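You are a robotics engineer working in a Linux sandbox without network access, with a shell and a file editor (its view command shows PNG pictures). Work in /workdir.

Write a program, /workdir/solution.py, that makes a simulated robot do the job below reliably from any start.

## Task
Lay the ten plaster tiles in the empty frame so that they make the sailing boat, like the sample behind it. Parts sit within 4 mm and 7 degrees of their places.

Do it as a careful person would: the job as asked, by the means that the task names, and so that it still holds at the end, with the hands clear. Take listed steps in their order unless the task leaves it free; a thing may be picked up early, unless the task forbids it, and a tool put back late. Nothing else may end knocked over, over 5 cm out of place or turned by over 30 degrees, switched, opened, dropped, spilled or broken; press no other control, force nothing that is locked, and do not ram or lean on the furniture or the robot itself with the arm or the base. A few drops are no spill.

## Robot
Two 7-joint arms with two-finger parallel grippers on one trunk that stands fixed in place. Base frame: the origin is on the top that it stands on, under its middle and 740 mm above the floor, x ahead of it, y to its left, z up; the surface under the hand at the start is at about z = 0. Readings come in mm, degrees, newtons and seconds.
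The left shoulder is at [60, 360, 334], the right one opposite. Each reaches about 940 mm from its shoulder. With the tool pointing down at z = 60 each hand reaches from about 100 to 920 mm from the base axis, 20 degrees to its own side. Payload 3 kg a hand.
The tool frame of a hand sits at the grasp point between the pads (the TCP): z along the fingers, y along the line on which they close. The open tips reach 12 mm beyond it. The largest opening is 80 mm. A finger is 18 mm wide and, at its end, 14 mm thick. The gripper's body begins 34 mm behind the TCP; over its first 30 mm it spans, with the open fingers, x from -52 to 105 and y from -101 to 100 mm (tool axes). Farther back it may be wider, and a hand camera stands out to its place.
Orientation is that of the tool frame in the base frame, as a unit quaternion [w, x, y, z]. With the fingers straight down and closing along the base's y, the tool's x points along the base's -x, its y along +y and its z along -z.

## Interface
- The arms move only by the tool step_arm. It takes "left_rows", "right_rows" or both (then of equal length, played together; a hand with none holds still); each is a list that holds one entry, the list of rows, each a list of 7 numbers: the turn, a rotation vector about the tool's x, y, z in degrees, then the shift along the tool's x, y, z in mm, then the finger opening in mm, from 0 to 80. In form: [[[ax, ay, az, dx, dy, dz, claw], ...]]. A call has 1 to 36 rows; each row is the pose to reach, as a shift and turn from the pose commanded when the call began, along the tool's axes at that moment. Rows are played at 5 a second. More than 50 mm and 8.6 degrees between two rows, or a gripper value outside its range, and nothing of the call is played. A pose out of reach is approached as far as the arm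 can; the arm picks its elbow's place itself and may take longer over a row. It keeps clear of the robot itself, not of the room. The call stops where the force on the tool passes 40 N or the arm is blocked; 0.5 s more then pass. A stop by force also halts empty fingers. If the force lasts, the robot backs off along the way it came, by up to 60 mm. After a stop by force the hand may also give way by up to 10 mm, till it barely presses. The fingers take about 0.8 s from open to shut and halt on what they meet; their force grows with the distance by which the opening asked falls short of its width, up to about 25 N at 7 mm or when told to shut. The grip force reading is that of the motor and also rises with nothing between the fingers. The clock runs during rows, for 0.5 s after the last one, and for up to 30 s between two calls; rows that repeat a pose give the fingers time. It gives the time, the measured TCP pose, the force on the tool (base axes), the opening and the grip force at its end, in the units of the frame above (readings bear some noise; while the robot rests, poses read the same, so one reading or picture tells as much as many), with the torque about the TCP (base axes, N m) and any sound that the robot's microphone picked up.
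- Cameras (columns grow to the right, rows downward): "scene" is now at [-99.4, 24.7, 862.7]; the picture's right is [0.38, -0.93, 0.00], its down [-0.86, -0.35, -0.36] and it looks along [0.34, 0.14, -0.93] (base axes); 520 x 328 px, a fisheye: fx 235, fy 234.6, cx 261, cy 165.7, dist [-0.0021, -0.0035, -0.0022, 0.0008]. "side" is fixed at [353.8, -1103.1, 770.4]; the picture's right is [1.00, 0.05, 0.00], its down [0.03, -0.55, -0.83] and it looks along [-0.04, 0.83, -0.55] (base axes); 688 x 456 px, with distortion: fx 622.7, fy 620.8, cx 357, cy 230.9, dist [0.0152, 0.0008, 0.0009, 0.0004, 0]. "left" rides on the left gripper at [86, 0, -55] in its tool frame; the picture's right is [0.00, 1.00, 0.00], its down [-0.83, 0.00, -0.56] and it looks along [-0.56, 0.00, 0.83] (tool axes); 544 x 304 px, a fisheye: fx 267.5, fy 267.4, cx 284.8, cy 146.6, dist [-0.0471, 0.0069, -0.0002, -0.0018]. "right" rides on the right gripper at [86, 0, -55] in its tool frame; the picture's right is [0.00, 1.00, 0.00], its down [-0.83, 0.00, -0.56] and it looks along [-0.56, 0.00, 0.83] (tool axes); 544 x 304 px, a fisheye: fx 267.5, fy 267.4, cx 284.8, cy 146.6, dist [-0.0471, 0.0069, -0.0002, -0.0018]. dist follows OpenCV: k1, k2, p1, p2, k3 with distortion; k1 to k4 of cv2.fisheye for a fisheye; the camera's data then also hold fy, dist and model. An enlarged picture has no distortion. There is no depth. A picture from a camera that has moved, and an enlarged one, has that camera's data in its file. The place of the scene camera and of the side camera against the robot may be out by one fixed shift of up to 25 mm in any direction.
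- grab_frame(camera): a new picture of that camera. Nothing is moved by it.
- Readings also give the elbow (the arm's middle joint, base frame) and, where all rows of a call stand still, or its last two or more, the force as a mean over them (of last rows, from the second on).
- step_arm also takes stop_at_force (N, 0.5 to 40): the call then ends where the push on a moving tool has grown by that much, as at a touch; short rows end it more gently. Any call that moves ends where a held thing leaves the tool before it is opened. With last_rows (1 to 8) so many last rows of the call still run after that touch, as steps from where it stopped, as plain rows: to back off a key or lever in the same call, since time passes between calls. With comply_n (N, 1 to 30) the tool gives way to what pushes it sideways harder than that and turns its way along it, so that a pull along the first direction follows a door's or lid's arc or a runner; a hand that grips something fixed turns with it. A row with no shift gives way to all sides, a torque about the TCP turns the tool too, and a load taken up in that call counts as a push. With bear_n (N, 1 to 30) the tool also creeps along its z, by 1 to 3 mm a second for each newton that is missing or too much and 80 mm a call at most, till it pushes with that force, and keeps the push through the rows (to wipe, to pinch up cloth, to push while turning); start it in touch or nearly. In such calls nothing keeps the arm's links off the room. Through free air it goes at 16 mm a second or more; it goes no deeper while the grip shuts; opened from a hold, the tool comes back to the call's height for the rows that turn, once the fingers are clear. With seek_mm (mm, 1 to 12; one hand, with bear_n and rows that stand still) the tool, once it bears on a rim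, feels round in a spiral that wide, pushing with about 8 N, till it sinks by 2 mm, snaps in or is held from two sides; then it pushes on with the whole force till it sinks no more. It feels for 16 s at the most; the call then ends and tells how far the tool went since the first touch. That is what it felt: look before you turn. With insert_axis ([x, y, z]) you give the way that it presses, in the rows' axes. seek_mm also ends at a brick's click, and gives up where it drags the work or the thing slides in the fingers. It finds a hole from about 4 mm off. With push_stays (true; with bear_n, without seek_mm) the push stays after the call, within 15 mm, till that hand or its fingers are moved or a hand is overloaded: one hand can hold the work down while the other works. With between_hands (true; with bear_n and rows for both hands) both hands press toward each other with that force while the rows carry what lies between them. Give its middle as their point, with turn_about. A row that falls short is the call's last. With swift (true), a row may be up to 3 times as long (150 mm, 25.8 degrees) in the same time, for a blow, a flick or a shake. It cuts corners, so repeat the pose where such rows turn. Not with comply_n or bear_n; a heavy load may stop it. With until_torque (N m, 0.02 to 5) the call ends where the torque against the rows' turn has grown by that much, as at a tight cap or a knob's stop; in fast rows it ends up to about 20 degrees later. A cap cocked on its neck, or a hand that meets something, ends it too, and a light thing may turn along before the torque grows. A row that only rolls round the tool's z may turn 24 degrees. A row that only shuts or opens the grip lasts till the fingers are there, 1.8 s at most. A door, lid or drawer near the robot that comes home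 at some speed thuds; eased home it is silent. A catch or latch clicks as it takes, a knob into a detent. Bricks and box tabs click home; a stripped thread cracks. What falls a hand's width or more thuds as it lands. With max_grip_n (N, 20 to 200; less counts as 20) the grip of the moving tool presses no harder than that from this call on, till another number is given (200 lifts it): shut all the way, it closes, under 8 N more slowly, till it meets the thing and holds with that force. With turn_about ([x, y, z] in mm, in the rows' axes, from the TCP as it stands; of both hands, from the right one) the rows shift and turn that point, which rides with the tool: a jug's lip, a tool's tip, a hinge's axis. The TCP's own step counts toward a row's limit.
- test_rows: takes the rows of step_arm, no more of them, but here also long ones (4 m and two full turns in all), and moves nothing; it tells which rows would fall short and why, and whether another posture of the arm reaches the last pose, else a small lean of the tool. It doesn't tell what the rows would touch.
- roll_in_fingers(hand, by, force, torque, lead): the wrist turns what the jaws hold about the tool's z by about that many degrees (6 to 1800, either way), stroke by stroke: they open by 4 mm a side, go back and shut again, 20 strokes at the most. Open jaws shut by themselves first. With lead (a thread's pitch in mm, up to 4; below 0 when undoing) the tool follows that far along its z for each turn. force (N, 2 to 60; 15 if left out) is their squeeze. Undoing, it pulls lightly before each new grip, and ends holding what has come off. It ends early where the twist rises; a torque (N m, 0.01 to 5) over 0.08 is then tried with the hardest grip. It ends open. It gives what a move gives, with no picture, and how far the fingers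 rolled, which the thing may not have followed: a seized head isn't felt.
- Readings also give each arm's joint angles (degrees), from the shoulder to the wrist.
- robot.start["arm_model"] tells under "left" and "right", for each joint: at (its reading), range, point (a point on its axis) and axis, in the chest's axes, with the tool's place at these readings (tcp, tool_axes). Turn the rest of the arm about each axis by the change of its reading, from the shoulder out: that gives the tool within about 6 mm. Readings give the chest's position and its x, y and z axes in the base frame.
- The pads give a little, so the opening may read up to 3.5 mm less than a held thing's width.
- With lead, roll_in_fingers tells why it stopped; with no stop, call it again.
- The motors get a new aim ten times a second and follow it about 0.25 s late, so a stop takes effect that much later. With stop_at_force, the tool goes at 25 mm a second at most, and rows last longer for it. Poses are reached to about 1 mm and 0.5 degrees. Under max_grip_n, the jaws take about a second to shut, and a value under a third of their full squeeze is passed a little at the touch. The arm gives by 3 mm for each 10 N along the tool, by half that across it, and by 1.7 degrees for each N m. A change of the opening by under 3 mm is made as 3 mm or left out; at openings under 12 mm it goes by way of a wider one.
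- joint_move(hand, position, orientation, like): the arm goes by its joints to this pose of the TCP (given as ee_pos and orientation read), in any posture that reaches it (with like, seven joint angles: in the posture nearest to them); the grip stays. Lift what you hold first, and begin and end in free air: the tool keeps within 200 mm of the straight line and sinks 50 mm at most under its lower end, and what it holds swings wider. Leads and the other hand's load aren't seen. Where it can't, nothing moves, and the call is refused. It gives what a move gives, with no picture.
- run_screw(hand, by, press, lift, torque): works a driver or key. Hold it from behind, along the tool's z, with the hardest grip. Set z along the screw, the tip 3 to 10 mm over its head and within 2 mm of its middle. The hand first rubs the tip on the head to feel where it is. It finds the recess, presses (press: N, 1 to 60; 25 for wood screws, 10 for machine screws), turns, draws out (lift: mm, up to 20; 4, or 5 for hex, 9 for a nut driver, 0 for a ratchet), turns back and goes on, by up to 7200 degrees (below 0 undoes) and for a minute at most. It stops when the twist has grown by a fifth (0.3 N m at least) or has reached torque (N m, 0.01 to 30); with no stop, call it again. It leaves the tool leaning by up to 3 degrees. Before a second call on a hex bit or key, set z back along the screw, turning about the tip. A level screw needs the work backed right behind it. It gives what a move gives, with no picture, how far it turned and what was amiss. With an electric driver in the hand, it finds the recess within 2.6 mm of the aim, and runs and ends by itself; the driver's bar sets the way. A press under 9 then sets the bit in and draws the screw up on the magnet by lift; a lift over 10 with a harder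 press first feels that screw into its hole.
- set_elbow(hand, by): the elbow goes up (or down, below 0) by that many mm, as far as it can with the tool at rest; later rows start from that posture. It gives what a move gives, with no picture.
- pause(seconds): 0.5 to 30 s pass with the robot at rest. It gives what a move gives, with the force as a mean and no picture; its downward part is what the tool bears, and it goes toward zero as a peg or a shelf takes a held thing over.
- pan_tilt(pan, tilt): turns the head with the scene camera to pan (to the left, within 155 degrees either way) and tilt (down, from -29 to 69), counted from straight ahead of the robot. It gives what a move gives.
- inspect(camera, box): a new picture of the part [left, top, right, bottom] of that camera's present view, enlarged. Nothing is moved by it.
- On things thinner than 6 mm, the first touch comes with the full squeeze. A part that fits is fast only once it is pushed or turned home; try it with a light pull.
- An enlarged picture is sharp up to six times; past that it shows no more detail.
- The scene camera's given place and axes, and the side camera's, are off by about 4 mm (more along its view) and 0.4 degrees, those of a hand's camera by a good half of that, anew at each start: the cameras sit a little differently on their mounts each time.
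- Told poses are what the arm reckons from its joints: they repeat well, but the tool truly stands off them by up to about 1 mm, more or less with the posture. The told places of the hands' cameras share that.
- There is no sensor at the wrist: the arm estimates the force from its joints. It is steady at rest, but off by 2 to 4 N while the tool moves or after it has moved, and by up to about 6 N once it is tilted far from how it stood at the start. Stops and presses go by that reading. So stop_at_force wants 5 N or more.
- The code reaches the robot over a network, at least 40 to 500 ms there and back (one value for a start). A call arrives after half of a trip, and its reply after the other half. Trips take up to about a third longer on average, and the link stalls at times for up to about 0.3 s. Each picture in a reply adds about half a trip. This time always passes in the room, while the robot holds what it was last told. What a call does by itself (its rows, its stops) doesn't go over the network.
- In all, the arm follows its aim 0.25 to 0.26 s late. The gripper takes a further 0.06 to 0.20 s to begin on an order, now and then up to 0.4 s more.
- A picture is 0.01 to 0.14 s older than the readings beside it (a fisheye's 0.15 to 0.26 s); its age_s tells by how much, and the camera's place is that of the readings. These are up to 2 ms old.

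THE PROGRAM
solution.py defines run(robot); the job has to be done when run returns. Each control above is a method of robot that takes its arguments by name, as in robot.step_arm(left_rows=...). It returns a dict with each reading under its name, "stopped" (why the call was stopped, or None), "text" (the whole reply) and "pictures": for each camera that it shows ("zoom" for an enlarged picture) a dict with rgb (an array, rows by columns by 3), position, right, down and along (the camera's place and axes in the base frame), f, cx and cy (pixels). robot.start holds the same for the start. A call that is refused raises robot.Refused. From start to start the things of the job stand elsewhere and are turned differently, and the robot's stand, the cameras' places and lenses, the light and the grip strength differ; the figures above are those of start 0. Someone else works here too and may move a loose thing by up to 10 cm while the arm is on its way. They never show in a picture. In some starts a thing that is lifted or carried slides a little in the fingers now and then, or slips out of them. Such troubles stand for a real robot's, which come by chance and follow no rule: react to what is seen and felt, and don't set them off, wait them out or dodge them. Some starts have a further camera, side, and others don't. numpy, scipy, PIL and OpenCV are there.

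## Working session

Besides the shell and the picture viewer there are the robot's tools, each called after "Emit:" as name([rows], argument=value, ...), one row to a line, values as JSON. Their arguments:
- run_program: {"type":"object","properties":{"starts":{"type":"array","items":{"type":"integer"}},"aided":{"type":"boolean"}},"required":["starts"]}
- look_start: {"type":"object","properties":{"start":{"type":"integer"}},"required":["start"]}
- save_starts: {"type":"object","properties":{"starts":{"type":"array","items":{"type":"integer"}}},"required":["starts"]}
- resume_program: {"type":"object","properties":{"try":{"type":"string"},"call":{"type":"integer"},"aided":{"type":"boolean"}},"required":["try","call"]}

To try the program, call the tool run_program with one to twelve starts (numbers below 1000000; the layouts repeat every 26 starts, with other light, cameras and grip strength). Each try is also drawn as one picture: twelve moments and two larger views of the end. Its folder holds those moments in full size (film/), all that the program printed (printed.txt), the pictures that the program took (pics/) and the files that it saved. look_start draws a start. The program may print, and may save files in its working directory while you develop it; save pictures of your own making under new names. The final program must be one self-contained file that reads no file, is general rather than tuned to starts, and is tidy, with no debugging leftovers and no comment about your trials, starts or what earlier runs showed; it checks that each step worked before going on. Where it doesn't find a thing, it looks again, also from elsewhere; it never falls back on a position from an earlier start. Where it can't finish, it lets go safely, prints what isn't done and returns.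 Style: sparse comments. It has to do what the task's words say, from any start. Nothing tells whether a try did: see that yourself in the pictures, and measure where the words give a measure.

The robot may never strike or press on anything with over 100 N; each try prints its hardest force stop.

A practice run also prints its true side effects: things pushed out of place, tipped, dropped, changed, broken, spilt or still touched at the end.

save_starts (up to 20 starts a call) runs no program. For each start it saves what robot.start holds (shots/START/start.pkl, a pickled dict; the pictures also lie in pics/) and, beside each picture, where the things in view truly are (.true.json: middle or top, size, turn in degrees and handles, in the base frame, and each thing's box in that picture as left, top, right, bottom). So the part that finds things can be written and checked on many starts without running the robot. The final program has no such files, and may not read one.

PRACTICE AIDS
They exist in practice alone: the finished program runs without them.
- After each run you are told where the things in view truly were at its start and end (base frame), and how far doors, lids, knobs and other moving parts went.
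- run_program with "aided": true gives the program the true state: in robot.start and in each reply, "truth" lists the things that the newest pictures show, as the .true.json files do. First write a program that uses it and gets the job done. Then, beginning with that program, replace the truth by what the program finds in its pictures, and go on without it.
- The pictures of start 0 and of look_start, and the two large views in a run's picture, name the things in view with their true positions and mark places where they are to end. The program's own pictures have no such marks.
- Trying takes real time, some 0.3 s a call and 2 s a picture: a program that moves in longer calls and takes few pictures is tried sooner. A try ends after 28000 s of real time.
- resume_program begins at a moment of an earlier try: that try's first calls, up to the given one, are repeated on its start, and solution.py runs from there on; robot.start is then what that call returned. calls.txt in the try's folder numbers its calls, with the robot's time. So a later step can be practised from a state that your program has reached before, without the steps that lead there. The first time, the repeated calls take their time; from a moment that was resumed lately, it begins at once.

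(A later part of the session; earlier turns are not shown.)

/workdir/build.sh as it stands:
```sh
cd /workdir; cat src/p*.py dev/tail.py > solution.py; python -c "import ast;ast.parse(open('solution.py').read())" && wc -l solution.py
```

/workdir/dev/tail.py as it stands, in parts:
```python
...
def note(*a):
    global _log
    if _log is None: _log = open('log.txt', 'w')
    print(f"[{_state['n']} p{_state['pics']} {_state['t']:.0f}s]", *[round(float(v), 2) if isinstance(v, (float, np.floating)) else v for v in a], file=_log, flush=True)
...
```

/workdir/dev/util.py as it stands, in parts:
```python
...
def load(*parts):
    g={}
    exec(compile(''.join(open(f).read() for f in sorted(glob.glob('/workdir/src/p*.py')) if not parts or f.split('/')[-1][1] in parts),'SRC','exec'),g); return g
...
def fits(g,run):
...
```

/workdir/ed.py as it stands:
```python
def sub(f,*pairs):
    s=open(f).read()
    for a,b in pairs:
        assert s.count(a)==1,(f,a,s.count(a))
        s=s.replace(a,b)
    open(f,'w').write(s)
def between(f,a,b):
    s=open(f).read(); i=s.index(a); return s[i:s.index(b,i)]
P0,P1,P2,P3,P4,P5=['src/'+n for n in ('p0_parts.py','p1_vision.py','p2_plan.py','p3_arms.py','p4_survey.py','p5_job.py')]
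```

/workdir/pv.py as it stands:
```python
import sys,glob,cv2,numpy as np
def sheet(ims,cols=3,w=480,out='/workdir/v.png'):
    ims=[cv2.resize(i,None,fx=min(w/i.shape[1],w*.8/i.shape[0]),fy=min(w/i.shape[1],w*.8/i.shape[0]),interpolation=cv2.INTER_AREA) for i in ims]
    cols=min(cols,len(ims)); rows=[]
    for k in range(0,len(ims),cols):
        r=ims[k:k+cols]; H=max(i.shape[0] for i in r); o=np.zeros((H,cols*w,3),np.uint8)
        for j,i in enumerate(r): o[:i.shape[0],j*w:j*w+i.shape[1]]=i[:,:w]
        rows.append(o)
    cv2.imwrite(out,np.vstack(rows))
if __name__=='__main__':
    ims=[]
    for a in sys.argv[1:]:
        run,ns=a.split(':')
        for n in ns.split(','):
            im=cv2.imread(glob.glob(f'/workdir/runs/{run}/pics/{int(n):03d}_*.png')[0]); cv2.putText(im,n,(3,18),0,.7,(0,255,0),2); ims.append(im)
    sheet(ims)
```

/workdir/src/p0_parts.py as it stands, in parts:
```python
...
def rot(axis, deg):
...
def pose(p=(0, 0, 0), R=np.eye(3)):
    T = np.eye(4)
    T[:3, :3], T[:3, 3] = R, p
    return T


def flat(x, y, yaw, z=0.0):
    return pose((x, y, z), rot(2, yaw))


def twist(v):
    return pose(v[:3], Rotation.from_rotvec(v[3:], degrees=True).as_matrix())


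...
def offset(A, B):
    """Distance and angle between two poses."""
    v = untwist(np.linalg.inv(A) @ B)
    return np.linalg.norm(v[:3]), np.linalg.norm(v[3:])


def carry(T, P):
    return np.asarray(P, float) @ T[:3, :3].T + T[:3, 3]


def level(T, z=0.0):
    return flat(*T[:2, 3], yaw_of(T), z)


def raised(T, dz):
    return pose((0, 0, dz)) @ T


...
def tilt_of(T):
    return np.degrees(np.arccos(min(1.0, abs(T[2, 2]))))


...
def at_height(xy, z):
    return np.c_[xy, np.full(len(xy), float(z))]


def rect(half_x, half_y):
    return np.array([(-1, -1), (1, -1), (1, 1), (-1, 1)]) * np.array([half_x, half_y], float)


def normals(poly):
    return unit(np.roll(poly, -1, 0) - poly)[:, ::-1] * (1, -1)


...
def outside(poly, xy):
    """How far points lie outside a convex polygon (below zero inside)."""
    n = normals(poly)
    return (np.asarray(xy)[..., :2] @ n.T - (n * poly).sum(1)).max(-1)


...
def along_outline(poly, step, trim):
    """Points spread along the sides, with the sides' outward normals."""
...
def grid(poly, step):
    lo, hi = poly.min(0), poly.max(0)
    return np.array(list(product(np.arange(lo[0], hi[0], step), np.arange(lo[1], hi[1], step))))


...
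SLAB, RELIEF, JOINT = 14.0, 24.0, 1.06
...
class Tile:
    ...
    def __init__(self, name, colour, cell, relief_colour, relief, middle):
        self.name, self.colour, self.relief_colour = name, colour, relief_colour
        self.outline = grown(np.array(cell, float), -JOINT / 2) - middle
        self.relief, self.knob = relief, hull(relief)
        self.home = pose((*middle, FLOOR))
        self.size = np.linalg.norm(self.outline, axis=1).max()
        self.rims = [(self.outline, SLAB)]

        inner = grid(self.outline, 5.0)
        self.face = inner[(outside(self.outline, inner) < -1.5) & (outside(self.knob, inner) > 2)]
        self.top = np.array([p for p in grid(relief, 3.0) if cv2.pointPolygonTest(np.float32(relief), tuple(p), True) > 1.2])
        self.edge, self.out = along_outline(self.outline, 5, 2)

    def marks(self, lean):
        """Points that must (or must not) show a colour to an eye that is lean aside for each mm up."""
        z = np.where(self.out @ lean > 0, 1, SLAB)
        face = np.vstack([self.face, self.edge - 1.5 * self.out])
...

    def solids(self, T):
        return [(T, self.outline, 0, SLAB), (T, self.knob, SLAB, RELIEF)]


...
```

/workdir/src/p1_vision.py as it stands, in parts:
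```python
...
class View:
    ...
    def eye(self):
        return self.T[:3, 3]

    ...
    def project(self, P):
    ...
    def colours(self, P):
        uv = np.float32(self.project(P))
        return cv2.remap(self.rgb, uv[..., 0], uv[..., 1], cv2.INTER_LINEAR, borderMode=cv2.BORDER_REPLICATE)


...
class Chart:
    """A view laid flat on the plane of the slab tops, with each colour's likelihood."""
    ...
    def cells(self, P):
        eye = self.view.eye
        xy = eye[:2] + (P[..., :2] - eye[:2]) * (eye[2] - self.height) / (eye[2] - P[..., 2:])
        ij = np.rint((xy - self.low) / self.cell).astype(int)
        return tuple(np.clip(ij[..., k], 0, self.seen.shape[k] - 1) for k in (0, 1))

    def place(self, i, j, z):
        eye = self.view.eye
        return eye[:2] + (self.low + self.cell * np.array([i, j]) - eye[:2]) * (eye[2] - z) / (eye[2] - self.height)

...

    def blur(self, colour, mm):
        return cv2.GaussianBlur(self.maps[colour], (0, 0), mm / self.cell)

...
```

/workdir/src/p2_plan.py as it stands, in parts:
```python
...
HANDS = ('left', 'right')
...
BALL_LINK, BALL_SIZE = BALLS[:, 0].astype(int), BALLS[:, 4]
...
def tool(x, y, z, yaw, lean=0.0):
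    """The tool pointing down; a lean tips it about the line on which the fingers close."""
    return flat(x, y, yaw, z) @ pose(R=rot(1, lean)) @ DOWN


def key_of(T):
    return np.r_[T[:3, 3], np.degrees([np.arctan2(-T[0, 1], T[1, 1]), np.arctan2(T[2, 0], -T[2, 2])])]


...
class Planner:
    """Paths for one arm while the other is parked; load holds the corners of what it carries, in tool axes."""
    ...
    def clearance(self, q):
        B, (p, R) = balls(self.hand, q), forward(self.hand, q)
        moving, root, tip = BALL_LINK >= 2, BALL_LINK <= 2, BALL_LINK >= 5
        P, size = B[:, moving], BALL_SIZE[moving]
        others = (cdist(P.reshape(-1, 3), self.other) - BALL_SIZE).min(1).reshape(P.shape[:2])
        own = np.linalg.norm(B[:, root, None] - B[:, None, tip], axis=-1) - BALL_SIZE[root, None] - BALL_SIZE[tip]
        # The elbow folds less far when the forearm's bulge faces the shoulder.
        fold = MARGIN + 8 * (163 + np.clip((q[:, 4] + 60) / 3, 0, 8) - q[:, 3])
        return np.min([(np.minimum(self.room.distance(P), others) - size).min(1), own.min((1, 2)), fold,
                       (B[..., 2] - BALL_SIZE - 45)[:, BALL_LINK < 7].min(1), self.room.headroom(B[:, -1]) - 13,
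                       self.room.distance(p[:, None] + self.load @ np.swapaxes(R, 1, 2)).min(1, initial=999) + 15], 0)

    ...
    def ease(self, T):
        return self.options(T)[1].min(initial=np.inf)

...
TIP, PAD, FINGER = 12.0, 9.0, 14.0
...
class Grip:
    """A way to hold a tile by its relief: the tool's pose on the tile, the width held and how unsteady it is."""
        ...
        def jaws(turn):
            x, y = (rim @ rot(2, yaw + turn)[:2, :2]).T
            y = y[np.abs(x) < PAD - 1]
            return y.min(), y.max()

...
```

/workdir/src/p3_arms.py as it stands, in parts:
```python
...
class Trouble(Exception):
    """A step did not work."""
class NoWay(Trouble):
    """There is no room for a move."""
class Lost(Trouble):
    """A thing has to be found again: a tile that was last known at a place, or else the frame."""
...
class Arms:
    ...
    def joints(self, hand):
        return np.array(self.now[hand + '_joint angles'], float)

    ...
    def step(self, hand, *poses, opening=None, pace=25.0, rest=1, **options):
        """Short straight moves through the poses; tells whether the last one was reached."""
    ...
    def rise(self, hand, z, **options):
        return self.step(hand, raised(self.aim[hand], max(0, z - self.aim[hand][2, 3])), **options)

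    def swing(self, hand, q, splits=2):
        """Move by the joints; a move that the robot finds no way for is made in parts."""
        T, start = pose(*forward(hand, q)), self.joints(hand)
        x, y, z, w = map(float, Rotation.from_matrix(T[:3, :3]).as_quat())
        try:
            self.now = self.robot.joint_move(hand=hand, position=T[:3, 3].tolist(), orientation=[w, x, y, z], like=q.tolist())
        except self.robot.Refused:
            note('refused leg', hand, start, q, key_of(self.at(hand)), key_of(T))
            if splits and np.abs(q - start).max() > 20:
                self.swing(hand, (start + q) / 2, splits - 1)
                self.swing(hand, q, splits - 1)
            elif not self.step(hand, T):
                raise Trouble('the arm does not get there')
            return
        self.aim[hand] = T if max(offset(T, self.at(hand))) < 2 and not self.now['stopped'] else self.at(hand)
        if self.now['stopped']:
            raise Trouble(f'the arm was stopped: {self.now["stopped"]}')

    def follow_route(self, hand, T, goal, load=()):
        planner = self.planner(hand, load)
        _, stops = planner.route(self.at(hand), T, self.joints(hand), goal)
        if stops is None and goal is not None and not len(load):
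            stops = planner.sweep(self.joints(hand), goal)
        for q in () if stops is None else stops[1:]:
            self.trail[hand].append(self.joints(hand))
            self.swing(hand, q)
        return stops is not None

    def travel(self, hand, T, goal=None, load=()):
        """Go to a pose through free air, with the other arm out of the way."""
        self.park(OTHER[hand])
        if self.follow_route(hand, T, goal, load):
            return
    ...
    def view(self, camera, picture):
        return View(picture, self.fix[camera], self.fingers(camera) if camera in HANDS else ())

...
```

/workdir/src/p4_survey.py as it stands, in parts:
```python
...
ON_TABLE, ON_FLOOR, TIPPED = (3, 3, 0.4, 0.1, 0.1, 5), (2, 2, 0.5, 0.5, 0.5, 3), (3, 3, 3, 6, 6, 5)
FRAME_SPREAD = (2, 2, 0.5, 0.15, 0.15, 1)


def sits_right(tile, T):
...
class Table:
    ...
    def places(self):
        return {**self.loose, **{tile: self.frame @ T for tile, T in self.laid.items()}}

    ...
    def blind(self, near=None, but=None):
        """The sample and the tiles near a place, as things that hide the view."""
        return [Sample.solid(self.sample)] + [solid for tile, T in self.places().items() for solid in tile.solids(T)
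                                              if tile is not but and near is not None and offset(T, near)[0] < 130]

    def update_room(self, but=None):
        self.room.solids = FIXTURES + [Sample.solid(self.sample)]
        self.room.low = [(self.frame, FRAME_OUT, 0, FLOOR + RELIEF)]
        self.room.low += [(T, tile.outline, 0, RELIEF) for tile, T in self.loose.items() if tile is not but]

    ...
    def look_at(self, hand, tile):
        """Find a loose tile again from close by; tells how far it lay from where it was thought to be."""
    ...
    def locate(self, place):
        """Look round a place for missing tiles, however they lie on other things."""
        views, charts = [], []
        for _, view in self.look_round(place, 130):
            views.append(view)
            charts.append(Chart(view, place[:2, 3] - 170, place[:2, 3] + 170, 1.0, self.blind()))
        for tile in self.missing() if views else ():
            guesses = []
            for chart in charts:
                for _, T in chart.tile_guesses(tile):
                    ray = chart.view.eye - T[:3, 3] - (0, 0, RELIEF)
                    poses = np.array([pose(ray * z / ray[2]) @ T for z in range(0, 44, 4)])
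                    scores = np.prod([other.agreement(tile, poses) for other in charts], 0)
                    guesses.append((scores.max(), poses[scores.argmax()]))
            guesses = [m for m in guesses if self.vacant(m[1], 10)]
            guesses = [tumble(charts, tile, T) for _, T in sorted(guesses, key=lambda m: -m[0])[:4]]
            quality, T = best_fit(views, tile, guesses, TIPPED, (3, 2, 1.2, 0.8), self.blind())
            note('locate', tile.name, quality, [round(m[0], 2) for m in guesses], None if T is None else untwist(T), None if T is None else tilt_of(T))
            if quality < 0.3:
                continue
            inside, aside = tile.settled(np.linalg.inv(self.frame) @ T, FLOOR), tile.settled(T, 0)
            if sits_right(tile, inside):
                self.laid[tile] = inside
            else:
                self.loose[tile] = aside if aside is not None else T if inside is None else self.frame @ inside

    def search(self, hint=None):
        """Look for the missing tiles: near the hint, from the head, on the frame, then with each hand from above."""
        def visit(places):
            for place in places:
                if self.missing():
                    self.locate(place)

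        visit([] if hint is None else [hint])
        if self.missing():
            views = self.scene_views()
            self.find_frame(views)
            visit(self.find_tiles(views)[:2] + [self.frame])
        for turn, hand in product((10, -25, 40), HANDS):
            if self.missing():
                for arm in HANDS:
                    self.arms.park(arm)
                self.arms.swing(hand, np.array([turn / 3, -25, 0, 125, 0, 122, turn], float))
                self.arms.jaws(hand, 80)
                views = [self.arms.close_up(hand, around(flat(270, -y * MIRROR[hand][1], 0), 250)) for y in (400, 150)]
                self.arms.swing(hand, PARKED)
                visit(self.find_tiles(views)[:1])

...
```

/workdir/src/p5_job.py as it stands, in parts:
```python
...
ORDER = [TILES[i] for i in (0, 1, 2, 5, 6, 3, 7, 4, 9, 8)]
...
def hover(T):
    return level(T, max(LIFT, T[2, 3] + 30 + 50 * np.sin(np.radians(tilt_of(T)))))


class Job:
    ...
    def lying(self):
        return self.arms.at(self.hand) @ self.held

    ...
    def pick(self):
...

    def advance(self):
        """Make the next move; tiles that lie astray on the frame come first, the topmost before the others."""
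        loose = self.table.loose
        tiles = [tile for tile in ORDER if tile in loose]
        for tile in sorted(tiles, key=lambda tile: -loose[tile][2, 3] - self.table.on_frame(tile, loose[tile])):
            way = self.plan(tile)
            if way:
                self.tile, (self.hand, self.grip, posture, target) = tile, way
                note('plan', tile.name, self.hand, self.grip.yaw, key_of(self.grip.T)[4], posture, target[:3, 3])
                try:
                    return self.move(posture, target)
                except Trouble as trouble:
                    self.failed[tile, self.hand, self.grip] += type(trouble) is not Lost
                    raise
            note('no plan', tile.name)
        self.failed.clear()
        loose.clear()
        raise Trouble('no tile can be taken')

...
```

```bash
cd /workdir && cat > e3.py <<'EOF'
from ed import *
sub(P2,("others = (cdist(P.reshape(-1, 3), self.other) - BALL_SIZE).min(1).reshape(P.shape[:2])",
        "others = (cdist(P.reshape(-1, 3), self.other) - BALL_SIZE - 18).min(1).reshape(P.shape[:2])"))
sub(P3,("raise Trouble('the arm does not get there')","raise NoWay('the arm does not get there')"),
('''            self.trail[hand].append(self.joints(hand))
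            self.swing(hand, q)
        return stops is not None
''','''            self.trail[hand].append(self.joints(hand))
            try:
                self.swing(hand, q)
            except NoWay:
                self.swing(hand, self.trail[hand].pop())
                return False
        return stops is not None
'''))
sub(P0,('''        self.edge, self.out = along_outline(self.outline, 5, 2)
''','''        self.edge, self.out = along_outline(self.outline, 5, 2)
        self.middle = np.r_[inner[outside(self.outline, inner) < 0].mean(0), SLAB / 2]
        sides = [rot(0, 90) @ rot(2, 180 + np.degrees(np.arctan2(x, y))) for x, y in normals(self.outline)]
        self.rests = [pose(R=R) @ pose(-self.middle) for R in (np.eye(3), rot(0, 180), *sides)]
'''))
sub(P1,('''    def blur(self, colour, mm):''','''    def cover(self, tile, T):
        """How well the shape of a tile, however it is turned, covers the patch of its colours."""
        shapes = [np.column_stack(self.cells(carry(T, np.vstack([at_height(poly, low), at_height(poly, high)]))))
                  for _, poly, low, high in tile.solids(T)]
        low, high = np.maximum(np.vstack(shapes).min(0) - 12, 0), np.vstack(shapes).max(0) + 12
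        seen, slab, relief = (a[low[0]:high[0], low[1]:high[1]]
                              for a in (self.seen, self.maps[tile.colour], self.maps[tile.relief_colour]))
        paint = np.zeros(seen.shape, np.uint8)
        for k in (0, 1) if carry(np.linalg.inv(T), self.view.eye)[2] > SLAB else (1, 0):
            cv2.fillConvexPoly(paint, cv2.convexHull(np.int32(shapes[k] - low)[:, ::-1].copy()), k + 1)
        hit, missed = slab[paint == 1].sum() + relief[paint == 2].sum(), (slab[paint == 0] - 0.25).clip(0).sum()
        return hit / (max(seen[paint > 0].sum(), 0.6 * (paint > 0).sum()) + missed)

    def blur(self, colour, mm):'''))
s=open(P1).read()
s+='''

def any_way_up(charts, tile, xy):
    """The pose near a place whose shape fits the views from all sides best: score, pose."""
    P = np.vstack([at_height(grid(rect(120, 120), 4) + xy, z) for z in range(8, 56, 6)])
    middle = P[np.prod([chart.blur(tile.colour, 6)[chart.cells(P)] for chart in charts], 0).argmax()]
    random = np.random.default_rng(0)

    def rated(T):
        return np.mean([chart.cover(tile, T) for chart in charts]), T

    found = [rated(flat(*middle[:2], yaw, middle[2]) @ rest) for yaw, rest in product(range(0, 360, 30), tile.rests)]
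    for count, sizes in ((40, (1, 0.6, 25)), (12, (0.7, 0.3, 60)), (4, (0.4, 0.1, 200))):
        found = sorted(found, key=lambda m: -m[0])[:count]
        for k, size in product(range(len(found)), np.geomspace(*sizes)):
            change = twist(random.normal(size=6) * size * (4, 4, 4, 9, 9, 9))
            found[k] = max(found[k], rated(found[k][1] @ pose(tile.middle) @ change @ pose(-tile.middle)), key=lambda m: m[0])
    return max(found, key=lambda m: m[0])
'''
open(P1,'w').write(s)
EOF
python e3.py && cat > t40.py <<'EOF'
# any_way_up on recorded locate views
from dev.util import *
import os
g=load(); g['note']=lambda *a:None; globals().update({k:v for k,v in g.items() if not k.startswith('__')})
from pv import sheet
def wire(v,tile,T):
    im=np.uint8(v.rgb)[:,:,::-1].copy(); im=cv2.resize(im,None,fx=2,fy=2); U=[]
    for _,poly,lo,hi in tile.solids(T):
        a,b=(np.int32((v.project(carry(T,at_height(poly,z)))+.5)*2) for z in (lo,hi)); U+=[a,b]
        cv2.polylines(im,[a,b],True,(0,255,0) if lo==0 else (255,0,255),1)
    c=np.vstack(U).mean(0).astype(int); return cv2.getRectSubPix(im,(300,240),tuple(map(float,c)))
ims=[]; limit=int(os.environ.get('N',2))
for run in sys.argv[1:]:
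    done=set()
    for r in fits(g,run):
        if r['thing']<0 or tuple(r['spread'])!=TIPPED or len(r['reaches'])!=4 or (r['n'],r['thing']) in done or len(done)>=limit: continue
        done.add((r['n'],r['thing'])); V=r['get'](); tile=r['obj']; xy=r['T0'][:2,3]; t=time.time()
        charts=[Chart(v,xy-170,xy+170,1.0,r['blind'],0) for v in V]
        sc,T=any_way_up(charts,tile,xy)
        print(run,r['n'],tile.name,len(V),round(sc,2),carry(T,tile.middle),'n',T[:3,2],'old',round(r['out'][1],2),np.round(offset(T,r['out'][0]),1),round(time.time()-t,1))
        ims+=[wire(v,tile,T) for v in V]
sheet(ims,6,260)
EOF
python t40.py 029_start112 029_start103
```

```text
029_start112 244 star wave tile 3 0.84 [338.59 193.17  13.38] n [-0.9   0.44  0.02] old 0.36 [18.7 91. ] 1.1
029_start112 263 star wave tile 3 0.78 [339.03 193.92  13.03] n [-0.91  0.4   0.01] old 0.27 [122.   95.7] 1.1
029_start103 58 orange-fish sea tile 3 0.57 [293.04 305.59   5.84] n [ 0.08 -0.04 -1.  ] old 0.82 [ 12.7 174.4] 1.1
029_start103 156 small-cloud sky tile 3 0.77 [ 278.38 -295.69    7.51] n [-0.1   0.02  0.99] old 0.99 [1.4 6.6] 1.1
```

View /workdir/v.png

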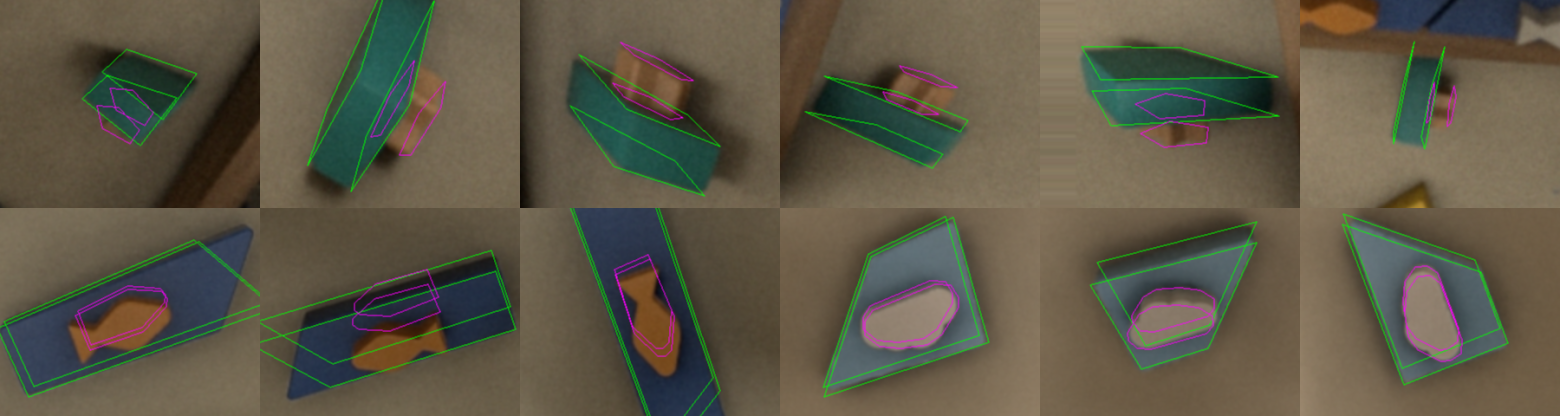

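```bash
cd /workdir && cat > e4.py <<'EOF'
from ed import *
sub(P0,('''    def solids(self, T):
''','''    def corners(self, T):
        return [carry(T, np.vstack([at_height(poly, low), at_height(poly, high)])) for _, poly, low, high in self.solids(T)]

    def solids(self, T):
'''))
sub(P1,(between(P1,"        shapes = [np.column_stack(","        low, high = np.maximum(np.vstack(shapes)"),
"        shapes = [np.column_stack(self.cells(P)) for P in tile.corners(T)]\n"),
('''    def rated(T):
''','''    def rated(T):
        T = raised(T, max(0, -np.vstack(tile.corners(T))[:, 2].min()))
'''),
("product(range(0, 360, 30), tile.rests)","product(range(0, 360, 15), tile.rests)"),
("((40, (1, 0.6, 25)), (12, (0.7, 0.3, 60)), (4, (0.4, 0.1, 200)))","((80, (1, 0.5, 30)), (20, (0.7, 0.3, 80)), (5, (0.4, 0.1, 250)))"))
EOF
python e4.py && N=3 python t40.py 029_start112 029_start103 028_start97 026_start94 026_start93 026_start80 024_start56 024_start57 024_start58 024_start59 024_start63 023_start29 2>&1 | cut -c1-170
```

```text
029_start112 244 star wave tile 3 0.82 [339.22 193.74  15.81] n [-0.9   0.43  0.03] old 0.36 [20.4 92.4] 2.4
029_start112 263 star wave tile 3 0.78 [338.95 193.39  14.69] n [-0.91  0.42  0.  ] old 0.27 [121.6  95.4] 2.4
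029_start112 307 star wave tile 3 0.57 [360.34  82.72  27.47] n [-0.27 -0.02 -0.96] old 0.39 [ 43.9 177.8] 2.4
029_start103 58 orange-fish sea tile 3 0.72 [289.3  304.83   8.12] n [-0.01  0.02  1.  ] old 0.82 [1.5 2.1] 2.6
029_start103 156 small-cloud sky tile 3 0.75 [ 277.91 -295.41    9.34] n [-0.01 -0.13  0.99] old 0.99 [2.6 9. ] 2.5
028_start97 337 hull tile 3 0.74 [197.58 -50.23   7.93] n [-0.02 -0.01  1.  ] old 0.81 [0.9 1.2] 2.7
028_start97 387 flower sail tile 3 0.81 [391.64 399.88   8.62] n [-0.    0.03  1.  ] old 0.86 [1.8 1. ] 2.6
026_start94 82 white-fish sea tile 3 0.71 [ 517.53 -174.85    8.3 ] n [0.06 0.02 1.  ] old 0.88 [2.1 3.8] 2.7
026_start94 204 small-cloud sky tile 3 0.72 [ 270.54 -417.16    9.7 ] n [ 0.03 -0.08  1.  ] old 0.91 [2.5 5.2] 2.6
026_start94 302 large-cloud sky tile 3 0.75 [479.18 322.15   8.84] n [-0.07 -0.    1.  ] old 0.94 [2.  4.9] 2.7
026_start93 319 hull tile 3 0.55 [287.84 -44.63  35.4 ] n [ 0.05  0.04 -1.  ] old 0.76 [ 14.5 179. ] 2.9
026_start93 443 star wave tile 3 0.58 [347.11 -13.32  23.85] n [-0.41  0.09 -0.91] old 0.73 [133.8 168.7] 2.4
026_start80 56 orange-fish sea tile 3 0.68 [328.22 285.63   7.81] n [-0.  0.  1.] old 0.79 [  2.  177.9] 2.5
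026_start80 591 shell wave tile 3 0.31 [485.44 214.35  15.18] n [-0.36  0.25  0.9 ] old 0.34 [ 12.1 122.1] 2.4
026_start80 591 large-cloud sky tile 3 0.75 [481.74 212.45   8.06] n [-0.    0.02  1.  ] old 0.97 [1.4 1.6] 2.7
024_start56 395 heart sail tile 3 0.32 [277.98  47.02  31.32] n [ 0.9  -0.42  0.09] old 0.42 [102.4 134.6] 2.8
024_start56 414 heart sail tile 3 0.27 [276.3   45.39  30.69] n [ 0.87 -0.31  0.39] old 0.93 [100.1  54.9] 2.8
024_start57 934 large-cloud sky tile 3 0.46 [198.87 163.39  35.82] n [-0.51 -0.52 -0.68] old 0.6 [131.  147.7] 2.6
024_start57 1139 heart sail tile 3 0.34 [220.89 -12.4   43.71] n [ 0.55  0.02 -0.84] old 0.73 [ 50.1 165.7] 2.6
024_start58 56 orange-fish sea tile 3 0.67 [331.06 325.2    9.27] n [-0.14  0.08  0.99] old 0.66 [  4.2 177.7] 2.7
024_start58 332 heart sail tile 3 0.57 [ 338.65 -195.97   10.59] n [0.09 0.08 0.99] old 0.96 [4.2 8.8] 2.7
024_start59 370 heart sail tile 3 0.53 [ 323.73 -277.18   13.37] n [ 0.27 -0.01  0.96] old 0.93 [ 7.1 15.8] 3.0
024_start63 202 large-cloud sky tile 3 0.74 [522.7  328.86   8.21] n [ 0.01 -0.01  1.  ] old 0.93 [1.9 2.3] 2.9
023_start29 283 hull tile 3 0.52 [ 103.04 -215.91   17.47] n [ 0.01  0.02 -1.  ] old 0.87 [ 25.3 179.9] 3.0
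```

```bash
cd /workdir && cat > e5.py <<'EOF'
from ed import *
sub(P1,('''    middle = P[np.prod([chart.blur(tile.colour, 6)[chart.cells(P)] for chart in charts], 0).argmax()]
    random = np.random.default_rng(0)
''','''    heat = np.prod([chart.blur(tile.colour, 6)[chart.cells(P)] for chart in charts], 0) + 1e-9
    near = np.linalg.norm(P - P[heat.argmax()], axis=1) < 1.6 * tile.size
    middle, random = np.average(P[near], 0, heat[near] ** 2), np.random.default_rng(0)
'''))
sub(P4,('''            if quality < 0.3:
                continue
            inside, aside''','''            if quality < 0.3:
                self.find_standing(views, tile, place[:2, 3])
                continue
            inside, aside'''),
('''    def search(self''','''    def find_standing(self, views, tile, xy):
        alike = [other.solids(T)[0] for other, T in self.places().items() if other.colour == tile.colour]
        score, T = any_way_up([Chart(view, xy - 170, xy + 170, 1.0, self.blind() + alike, 0) for view in views], tile, xy)
        note('standing', tile.name, score, carry(T, tile.middle), T[:3, 2])
        if score > 0.45 and tilt_of(T) > STEEP and views[1:]:
            self.loose[tile] = T

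    def search(self'''),
("FRAME_SPREAD = (2, 2, 0.5, 0.15, 0.15, 1)\n","FRAME_SPREAD = (2, 2, 0.5, 0.15, 0.15, 1)\nSTEEP = 55\n"))
sub(P5,('''    def advance(self):''','''    def topple(self, tile):
        """Push a tile that stands on its edge onto its back, with the shut fingers and a little upward."""
        arms, T, ways = self.arms, self.table.loose.pop(tile), []
        middle, ground = carry(T, tile.middle), tile.corners(T)[0][:, 2].min()
        front = flat(*middle[:2], np.degrees(np.arctan2(T[1, 2], T[0, 2])), 2 * middle[2] - ground - 9)
        for hand, yaw, lean in product(HANDS, range(0, 360, 45), (0, -25, 25)):
            start = front @ tool(RELIEF + np.abs(rot(2, yaw)[0, :2]) @ (PAD, FINGER), 0, TIP, yaw, lean)
            strain = sum(Planner(self.room, hand).ease(raised(start, z)) for z in (0, 70))
            ways.append((strain + abs(lean) / 5 + yaw % 90 / 20, hand, start))
        _, hand, start = min(ways, key=lambda m: m[0])
        arms.travel(hand, raised(start, 70))
        arms.jaws(hand, 0)
        arms.step(hand, start, pace=5, stop_at_force=8)
        push = [pose(front[:3, :3] @ (-by, 0, up)) @ arms.aim[hand] for by, up in ((9, 1), (39, 12))]
        arms.step(hand, *push, pace=5, stop_at_force=8)
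        arms.rise(hand, 110)
        raise Lost(f'the {tile.name} stood on its edge', level(front))

    def advance(self):'''),
('''        tiles = [tile for tile in ORDER if tile in loose]
''','''        tiles = [tile for tile in ORDER if tile in loose]
        for tile in tiles:
            if tilt_of(loose[tile]) > STEEP:
                return self.topple(tile)
'''))
EOF
python e5.py && sh build.sh && N=2 python t40.py 026_start93 023_start29 026_start80 2>&1 | cut -c1-170; ls dev; sed -n 228,236p runs/029_start112/calls.txt
```

```text
1731 solution.py
026_start93 319 hull tile 3 0.66 [285.82 -42.94  34.06] n [-0.02  0.02  1.  ] old 0.76 [1.1 2.6] 3.4
026_start93 443 star wave tile 3 0.58 [347.26 -13.46  24.28] n [-0.39  0.14 -0.91] old 0.73 [133.5 171.4] 2.7
023_start29 283 hull tile 3 0.77 [ 104.66 -219.12    7.56] n [-0.01 -0.    1.  ] old 0.87 [1.4 0.9] 3.1
026_start80 56 orange-fish sea tile 3 0.73 [323.81 293.95   7.32] n [0.02 0.   1.  ] old 0.79 [1.3 3.4] 2.8
026_start80 591 shell wave tile 3 0.31 [484.81 214.1   14.02] n [-0.26  0.24  0.93] old 0.34 [ 11.1 124.3] 2.6
T13.pkl
ba13.pkl
base.py
cam.py
col.py
kin.py
layout.pkl
tail.py
util.py
228 404.3 s inspect
229 406.8 s step_arm
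230 409.6 s joint_move
231 411.4 s joint_move
232 413.5 s step_arm
233 416.7 s joint_move
234 420.3 s joint_move
235 422.5 s joint_move
236 423.7 s step_arm
```

```bash
cd /workdir && cat > dev/stand.py <<'EOF'


_stood = set()
_advance = Job.advance
def _stand(self):
    loose, arms = self.table.loose, self.arms
    todo = [t for t in ORDER if t in loose and t not in _stood]
    if any(tilt_of(T) > STEEP for T in loose.values()):
        return _advance(self)
    if not todo:
        _pk.dump(_fits, open('fits.pkl', 'wb'))
        raise KeyboardInterrupt
    tile = todo[0]; _stood.add(tile); T = loose[tile]; ways = []; self.table.update_room(tile)
    rnd = np.random.default_rng(int(abs(T[0, 3]) * 100))
    for (x, y), length in zip(normals(tile.outline), np.linalg.norm(np.roll(tile.outline, -1, 0) - tile.outline, axis=1)):
        bias = rnd.uniform(0, 3) + 10 * (length < 25)
        for flip, hand in product((0, 180), HANDS):
            yaw = np.degrees(np.arctan2(y, x)) + flip
            for lean in (37, -37):
                grip = Grip(tile, yaw, lean); G = T @ grip.T
                if (-grip.T[:2, 2]) @ (x, y) > 0: continue
                E = max((G @ pose(R=rot(1, a)) for a in (-86, 86)), key=lambda E: -E[2, 2])
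                E = raised(E, 2 - np.vstack(tile.corners(E @ np.linalg.inv(grip.T)))[:, 2].min())
                P = Planner(self.room, hand)
                ways.append((P.ease(G) + P.ease(E) + P.ease(raised(E, 40)) + bias + 3 * (not grip.holds), hand, grip, E, length))
    cost, self.hand, self.grip, E, length = min(ways, key=lambda m: m[0]); self.tile = tile
    note('STAND', tile.name, cost, self.hand, length)
    if cost == np.inf: return
    arms.travel(self.hand, hover(T) @ self.grip.T); arms.step(self.hand, opening=80)
    self.table.look_at(self.hand, tile); self.pick()
    arms.step(self.hand, raised(E, 45), rest=0)
    low = np.vstack(tile.corners(self.lying()))[:, 2].min()
    arms.step(self.hand, raised(arms.aim[self.hand], 2 - low), pace=8, stop_at_force=8)
    note('  stood', carry(self.lying(), tile.middle), self.lying()[:3, 2])
    place = level(self.lying()); arms.jaws(self.hand, 70); self.held = None
    arms.step(self.hand, arms.aim[self.hand] @ pose((0, 0, -25)), raised(arms.aim[self.hand] @ pose((0, 0, -25)), 70))
    k = key_of(arms.aim[self.hand]); arms.step(self.hand, tool(*k[:4], 0))
    raise Lost('stood ' + tile.name, place)
Job.advance = _stand
_run2 = run
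def run(robot):
    try: _run2(robot)
    except KeyboardInterrupt: pass
EOF
```

```text
(no output)
```

Emit:
resume_program(try="029_start112", call=232)

```text
start 112: the program ran to its end; ended at 975 s after 274 calls; force stops 0; side effects: none; picture: runs/030_start112/film.png
truly, at the start (base frame, mm): plaque frame middle [292.0, 78.0, 12.0], turned -16.0 degrees; sea tile middle [331.0, 388.0, 12.0], turned 92.0 degrees; sea tile middle [461.0, -98.0, 12.0], turned -81.0 degrees; wave tile middle [370.0, -211.0, 12.0], turned 124.0 degrees; wave tile middle [264.0, 463.0, 12.0], turned -145.0 degrees; hull tile middle [216.0, -166.0, 12.0], turned 80.0 degrees; sail tile middle [344.0, -85.0, 12.0], turned 57.0 degrees; sail tile middle [386.0, 295.0, 12.0], turned -92.0 degrees; sky tile middle [155.0, -262.0, 12.0], turned -2.0 degrees; sky tile middle [403.0, 432.0, 12.0], turned -86.0 degrees; sky tile middle [222.0, 273.0, 12.0], turned 4.0 degrees; art brush middle [703.0, -375.0, 125.0], turned 5.0 degrees; art brush middle [710.0, -386.0, 126.0], turned 8.0 degrees; sample plaque middle [598.0, 85.0, 93.0], turned -105.0 degrees; art brush middle [705.0, -403.0, 126.0], turned -41.0 degrees; art brush middle [695.0, -409.0, 126.0], turned -72.0 degrees
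truly, at the end (base frame, mm): plaque frame middle [292.0, 78.0, 12.0], turned -16.0 degrees; sea tile middle [345.0, 115.0, 26.0], turned 164.0 degrees; sea tile middle [270.0, 135.0, 26.0], turned 164.0 degrees; wave tile middle [358.0, 85.0, 26.0], turned 164.0 degrees; wave tile middle [374.0, 222.0, 12.0], turned -156.0 degrees; hull tile middle [216.0, -166.0, 12.0], turned 80.0 degrees; sail tile middle [344.0, -85.0, 12.0], turned 57.0 degrees; sail tile middle [386.0, 295.0, 12.0], turned -92.0 degrees; sky tile middle [342.0, 53.0, 26.0], turned 164.0 degrees; sky tile middle [318.0, 24.0, 26.0], turned 164.0 degrees; sky tile middle [222.0, 273.0, 12.0], turned 4.0 degrees
Setback: the left camera gives no steady view of the frame.
Setback: the left camera gives no steady view of the frame.
Setback: the right camera gives no steady view of the frame.
Setback: the right camera gives no steady view of the frame.
Setback: the left camera gives no steady view of the frame.
Setback: the left camera gives no steady view of the frame.
Setback: the left camera gives no steady view of the frame.
Setback: the left camera gives no steady view of the frame.
Setback: the left camera gives no steady view of the frame.
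Setback: the right camera gives no steady view of the frame.
Setback: the left camera gives no steady view of the frame.
Not laid: orange-fish sea tile, white-fish sea tile, shell wave tile, star wave tile, hull tile, small-cloud sky tile, large-cloud sky tile, sun sky tile, heart sail tile, flower sail tile.
```

```bash
cd /workdir && cp solution.py sol_dev.py && cat dev/stand.py >> solution.py
```

```text
(no output)
```

Emit:
run_program(starts=[114,4], aided=true)

```text
start 114: the program ran to its end; ended at 639 s after 310 calls; force stops 0; side effects: none; picture: runs/031_start114/film.png
truly, at the start (base frame, mm): plaque frame middle [239.0, -75.0, 12.0], turned 180.0 degrees; sea tile middle [391.0, 294.0, 12.0], turned 63.0 degrees; sea tile middle [454.0, -304.0, 12.0], turned 68.0 degrees; wave tile middle [371.0, -414.0, 12.0], turned -94.0 degrees; wave tile middle [244.0, 272.0, 12.0], turned -176.0 degrees; hull tile middle [168.0, -258.0, 12.0], turned 98.0 degrees; sail tile middle [271.0, -224.0, 12.0], turned 70.0 degrees; sail tile middle [435.0, 12.0, 12.0], turned -104.0 degrees; sky tile middle [241.0, -403.0, 12.0], turned -37.0 degrees; sky tile middle [514.0, 135.0, 12.0], turned -100.0 degrees; sky tile middle [302.0, 120.0, 12.0], turned -13.0 degrees; art brush middle [703.0, -525.0, 125.0], turned 5.0 degrees; sample plaque middle [588.0, -127.0, 93.0], turned -100.0 degrees; art brush middle [710.0, -535.0, 126.0], turned 8.0 degrees; art brush middle [705.0, -552.0, 126.0], turned -41.0 degrees; tall glass middle [688.0, -539.0, 75.0], turned -90.0 degrees
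truly, at the end (base frame, mm): plaque frame middle [239.0, -75.0, 12.0], turned 180.0 degrees; sea tile middle [432.0, 273.0, 12.0], turned 59.0 degrees; sea tile middle [454.0, -304.0, 12.0], turned 68.0 degrees; wave tile middle [366.0, -460.0, 12.0], turned -99.0 degrees; wave tile middle [244.0, 272.0, 12.0], turned -176.0 degrees; hull tile middle [168.0, -258.0, 12.0], turned 98.0 degrees; sail tile middle [271.0, -224.0, 12.0], turned 70.0 degrees; sail tile middle [435.0, 12.0, 12.0], turned -104.0 degrees; sky tile middle [241.0, -403.0, 12.0], turned -37.0 degrees; sky tile middle [535.0, 129.0, 16.0], turned -105.0 degrees; sky tile middle [302.0, 120.0, 12.0], turned -13.0 degrees
Setback: stood orange-fish sea tile.
Setback: the orange-fish sea tile stood on its edge.
Setback: stood shell wave tile.
Setback: the shell wave tile stood on its edge.
Setback: stood large-cloud sky tile.
Setback: the large-cloud sky tile stood on its edge.
Setback: the large-cloud sky tile stood on its edge.
Setback: the large-cloud sky tile stood on its edge.
Setback: the large-cloud sky tile stood on its edge.
Setback: the large-cloud sky tile stood on its edge.
Setback: the large-cloud sky tile stood on its edge.
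Setback: the large-cloud sky tile stood on its edge.
Setback: the large-cloud sky tile stood on its edge.
Not laid: orange-fish sea tile, white-fish sea tile, shell wave tile, star wave tile, hull tile, small-cloud sky tile, large-cloud sky tile, sun sky tile, heart sail tile, flower sail tile.

start 4: the program ran to its end; ended at 279 s after 125 calls; force stops 0; side effects: none; picture: runs/031_start4/film.png
truly, at the start (base frame, mm): plaque frame middle [301.0, 76.0, 12.0], turned -76.0 degrees; sea tile middle [182.0, 309.0, 12.0], turned 60.0 degrees; sea tile middle [390.0, -135.0, 12.0], turned -81.0 degrees; wave tile middle [275.0, -258.0, 12.0], turned 166.0 degrees; wave tile middle [374.0, 318.0, 12.0], turned -149.0 degrees; hull tile middle [134.0, -116.0, 12.0], turned 47.0 degrees; sail tile middle [311.0, -130.0, 12.0], turned 79.0 degrees; sail tile middle [468.0, 197.0, 12.0], turned -151.0 degrees; sky tile middle [175.0, -267.0, 12.0], turned 152.0 degrees; sky tile middle [459.0, 441.0, 12.0], turned -167.0 degrees; sky tile middle [288.0, 260.0, 12.0], turned 3.0 degrees; art brush middle [703.0, -375.0, 125.0], turned 5.0 degrees; art brush middle [710.0, -385.0, 126.0], turned 8.0 degrees; art brush middle [705.0, -402.0, 126.0], turned -41.0 degrees; art brush middle [695.0, -408.0, 126.0], turned -72.0 degrees; sample plaque middle [546.0, 4.0, 93.0], turned -97.0 degrees
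truly, at the end (base frame, mm): plaque frame middle [301.0, 76.0, 12.0], turned -76.0 degrees; sea tile middle [182.0, 309.0, 12.0], turned 60.0 degrees; sea tile middle [390.0, -135.0, 12.0], turned -81.0 degrees; wave tile middle [275.0, -258.0, 12.0], turned 166.0 degrees; wave tile middle [374.0, 318.0, 12.0], turned -149.0 degrees; hull tile middle [134.0, -116.0, 12.0], turned 47.0 degrees; sail tile middle [298.0, -180.0, 12.0], turned 80.0 degrees; sail tile middle [468.0, 197.0, 12.0], turned -151.0 degrees; sky tile middle [175.0, -267.0, 12.0], turned 152.0 degrees; sky tile middle [459.0, 441.0, 12.0], turned -167.0 degrees; sky tile middle [288.0, 260.0, 12.0], turned 3.0 degrees; sample plaque middle [546.0, 4.0, 93.0], turned -97.0 degrees
Setback: stood heart sail tile.
Setback: the heart sail tile stood on its edge.
Setback: the heart sail tile stood on its edge.
```

```bash
cd /workdir; for r in 114 4; do grep -v "found\|calib" runs/031_start$r/log.txt | sed 's/\[np.float.*)\] //' | cut -c1-170 | head -62; echo; done
```

```text
[12 p6 10s] scene frame 0.57
[45 p16 77s] scene frame 0.7
[53 p18 93s] locate small-cloud sky tile 0.82 [ 238.07 -398.26    0.13   -1.42   -1.27  -37.44] 1.87
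[53 p18 93s] STAND orange-fish sea tile 5.67 right 86.53
[59 p19 106s] look orange-fish sea tile 0.63 [ 2.35 -0.55 -0.12 -0.    0.   -0.13]
[64 p19 113s] grip 30.1 31.35 [ 0.2   0.24 -0.03  0.    0.05 -0.03] [-0.1, -0.3, 1.8]
[65 p20 113s] gripped 0.84 [-0.73  0.2   0.    0.06  0.   -0.43] [0.93 0.9  0.2  0.27 0.3  1.72] 1
[68 p20 122s]   stood [412.59 282.36  13.48] [-0.9   0.43  0.07]
[71 p20 128s] TROUBLE stood orange-fish sea tile 
[81 p23 144s] locate orange-fish sea tile 0.28 [415.95 275.69   7.83 -51.87 -37.56  50.79] 61.69
[81 p23 144s] standing orange-fish sea tile 0.79 [412.06 283.16  11.02] [-0.9   0.44 -0.02]
[86 p23 160s] TROUBLE the orange-fish sea tile stood on its edge 
[95 p26 172s] locate orange-fish sea tile 0.62 [429.22 271.57   0.45   1.34   0.1   59.03] 1.28
[95 p26 172s] STAND white-fish sea tile inf left 32.16
[95 p26 172s] STAND shell wave tile 6.4 right 26.79
[101 p27 182s] look shell wave tile 0.71 [-0.82  0.29 -0.24 -0.    0.    0.35]
[106 p27 189s] grip 16.7 17.1 [ 0.31 -0.27 -0.36 -0.1  -0.2  -0.08] [1.3, 0.6, 0.3]
[107 p28 189s] gripped 0.96 [-0.91 -0.04 -0.02 -0.01  0.01  0.46] [0.91 0.45 0.23 0.29 0.29 1.44] 1
[110 p28 198s]   stood [ 368.4  -435.8    22.01] [0.07 0.99 0.07]
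[113 p28 204s] TROUBLE stood shell wave tile 
[128 p31 232s] locate shell wave tile 0.18 [ 370.23 -432.63    6.98   31.47  -38.51   73.86] 46.12
[128 p31 232s] standing shell wave tile 0.72 [ 368.08 -433.93   20.41] [0.12 0.99 0.01]
[133 p31 248s] TROUBLE the shell wave tile stood on its edge 
[143 p34 263s] locate shell wave tile 0.72 [ 365.31 -454.93    0.23    0.38    0.23  -99.01] 0.39
[143 p34 263s] STAND small-cloud sky tile inf left 40.04
[143 p34 263s] STAND large-cloud sky tile 4.59 right 59.39
[148 p35 271s] look large-cloud sky tile 0.72 [-1.14  0.94  0.12 -0.    0.    0.16]
[153 p35 278s] grip 37.8 39.14 [ 0.15  0.26 -0.36  0.   -0.03 -0.2 ] [-0.6, -0.2, 0.0]
[154 p36 278s] gripped 0.98 [-0.52 -0.85  0.06 -0.01  0.02  0.12] [1.03 2.34 0.21 0.28 0.3  1.96] 1
[157 p36 287s]   stood [542.02 132.81  22.61] [-0.97  0.25  0.07]
[160 p36 293s] TROUBLE stood large-cloud sky tile 
[172 p39 312s] locate large-cloud sky tile 0.12 [537.39 128.46   6.11 -32.93 -19.27  75.28] 35.36
[172 p39 312s] standing large-cloud sky tile 0.72 [542.43 130.04  20.84] [-0.96  0.24 -0.15]
[180 p39 339s] TROUBLE the large-cloud sky tile stood on its edge 
[193 p42 362s] locate large-cloud sky tile 0.14 [534.67 134.76   3.78  -4.85 -33.35  38.95] 33.03
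[193 p42 362s] standing large-cloud sky tile 0.72 [541.79 130.78  20.58] [-0.97  0.24 -0.08]
[201 p42 389s] TROUBLE the large-cloud sky tile stood on its edge 
[212 p45 407s] locate large-cloud sky tile 0.29 [538.64 124.15  10.51 -38.1  -19.22  77.8 ] 39.3
[212 p45 407s] standing large-cloud sky tile 0.73 [539.76 133.07  20.84] [-0.96  0.26  0.11]
[217 p45 426s] TROUBLE the large-cloud sky tile stood on its edge 
[227 p48 443s] locate large-cloud sky tile 0.27 [542.91 126.38   5.56 -49.51 -24.52  79.54] 50.52
[227 p48 443s] standing large-cloud sky tile 0.72 [539.18 132.49  20.72] [-0.96  0.27  0.1 ]
[235 p48 469s] TROUBLE the large-cloud sky tile stood on its edge 
[248 p51 490s] locate large-cloud sky tile 0.19 [538.46 131.37   7.35 -19.31 -38.44  46.37] 41.78
[248 p51 490s] standing large-cloud sky tile 0.65 [539.24 131.56  20.7 ] [-0.96  0.27  0.08]
[253 p51 509s] TROUBLE the large-cloud sky tile stood on its edge 
[264 p54 527s] locate large-cloud sky tile 0.14 [ 531.16  132.74   38.35   11.8    21.87 -101.81] 21.66
[264 p54 527s] standing large-cloud sky tile 0.7 [539.51 132.44  20.75] [-0.97  0.25  0.06]
[272 p54 551s] TROUBLE the large-cloud sky tile stood on its edge 
[284 p57 570s] locate large-cloud sky tile 0.19 [ 540.    137.2     9.56   21.59  -21.68 -102.15] 26.61
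[284 p57 570s] standing large-cloud sky tile 0.75 [542.83 133.62  20.58] [-0.97  0.23 -0.07]
[292 p57 596s] TROUBLE the large-cloud sky tile stood on its edge 
[304 p60 618s] locate large-cloud sky tile 0.18 [540.86 132.97   5.37  21.22 -34.49 -99.49] 35.38
[304 p60 618s] standing large-cloud sky tile 0.75 [541.97 133.23  20.43] [-0.97  0.25 -0.  ]
[309 p60 636s] TROUBLE the large-cloud sky tile stood on its edge 

[12 p6 13s] scene frame 0.82
[35 p12 67s] STAND orange-fish sea tile inf left 23.96
[35 p12 67s] STAND white-fish sea tile inf left 32.16
[35 p12 67s] STAND shell wave tile inf left 26.79
[35 p12 67s] STAND small-cloud sky tile inf left 40.04
[35 p12 67s] STAND large-cloud sky tile inf left 30.98
[35 p12 67s] STAND star wave tile inf left 34.05
[35 p12 67s] STAND sun sky tile inf left 83.83
[35 p12 67s] STAND hull tile inf left 32.28
[35 p12 67s] STAND flower sail tile inf left 68.23
[35 p12 67s] STAND heart sail tile 8.34 left 68.5
[41 p13 90s] look heart sail tile 0.46 [ 1.86  0.02 -0.01 -0.   -0.   -0.42]
[46 p13 99s] grip 20.6 21.8 [-0.12 -0.3  -0.28  0.14 -0.21  0.11] [-1.2, -0.3, -0.2]
[47 p14 99s] gripped 0.85 [-0.78 -0.21  0.06 -0.01  0.02  0.47] [0.89 1.04 0.23 0.28 0.28 1.44] 1
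[50 p14 109s]   stood [ 315.18 -146.83   22.37] [0.18 0.98 0.07]
[53 p14 115s] TROUBLE stood heart sail tile 
[63 p17 130s] locate heart sail tile 0.02 [ 310.96 -136.49   -0.94   -1.85   27.72  -21.03] 27.62
[63 p17 130s] standing heart sail tile 0.3 [ 391.19 -127.52   32.06] [-0.69  0.42 -0.59]
[71 p21 143s] scene frame 0.82
[83 p24 171s] locate heart sail tile 0.06 [ 317.59 -151.81   12.4   -50.44   60.2    90.25] 69.15
[83 p24 171s] standing heart sail tile 0.31 [ 405.15 -138.08   31.06] [-0.02 -0.82 -0.56]
[95 p27 200s] locate heart sail tile 0.07 [ 117.7  -139.68    3.62    0.57  -25.89  -18.47] 25.78
[95 p27 200s] standing heart sail tile 0.51 [ 283.65 -123.38   48.44] [ 0.14  0.92 -0.36]
[100 p27 219s] TROUBLE the heart sail tile stood on its edge 
[109 p30 235s] locate heart sail tile 0.08 [ 301.82 -141.2    10.18  -26.15   43.46  -14.02] 50.59
[109 p30 235s] standing heart sail tile 0.46 [ 327.66 -152.81   25.39] [ 0.3   0.93 -0.22]
[115 p30 259s] TROUBLE the heart sail tile stood on its edge 
[125 p33 279s] locate heart sail tile 0.45 [ 313.08 -170.46    0.13    0.36   -0.41   79.82] 0.51
```

```bash
cd /workdir && sed -n 172,184p runs/031_start114/calls.txt | tr '\n' ';'; grep -c STOPPED runs/031_start114/log.txt; ls runs/031_start114/film; N=$(ls runs/031_start114/pics | grep png | sed -n '41,43p' | cut -c1-3 | paste -sd,); M=$(ls runs/031_start4/pics | grep png | sed -n '19,21p' | cut -c1-3 | paste -sd,); python pv.py 031_start114:$N 031_start4:$M
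```

```text
172 312.7 s inspect;173 323.8 s joint_move;174 325.4 s joint_move;175 328.1 s joint_move;176 329.6 s joint_move;177 331.4 s step_arm;178 335.1 s step_arm;179 337.7 s step_arm;180 339.2 s step_arm;181 342.9 s joint_move;182 344.5 s joint_move;183 346.8 s joint_move;184 348.2 s joint_move;0
00_0s.png
01_26s.png
02_51s.png
03_92s.png
04_119s.png
05_150s.png
06_187s.png
07_238s.png
08_300s.png
09_425s.png
10_536s.png
11_639s.png
```

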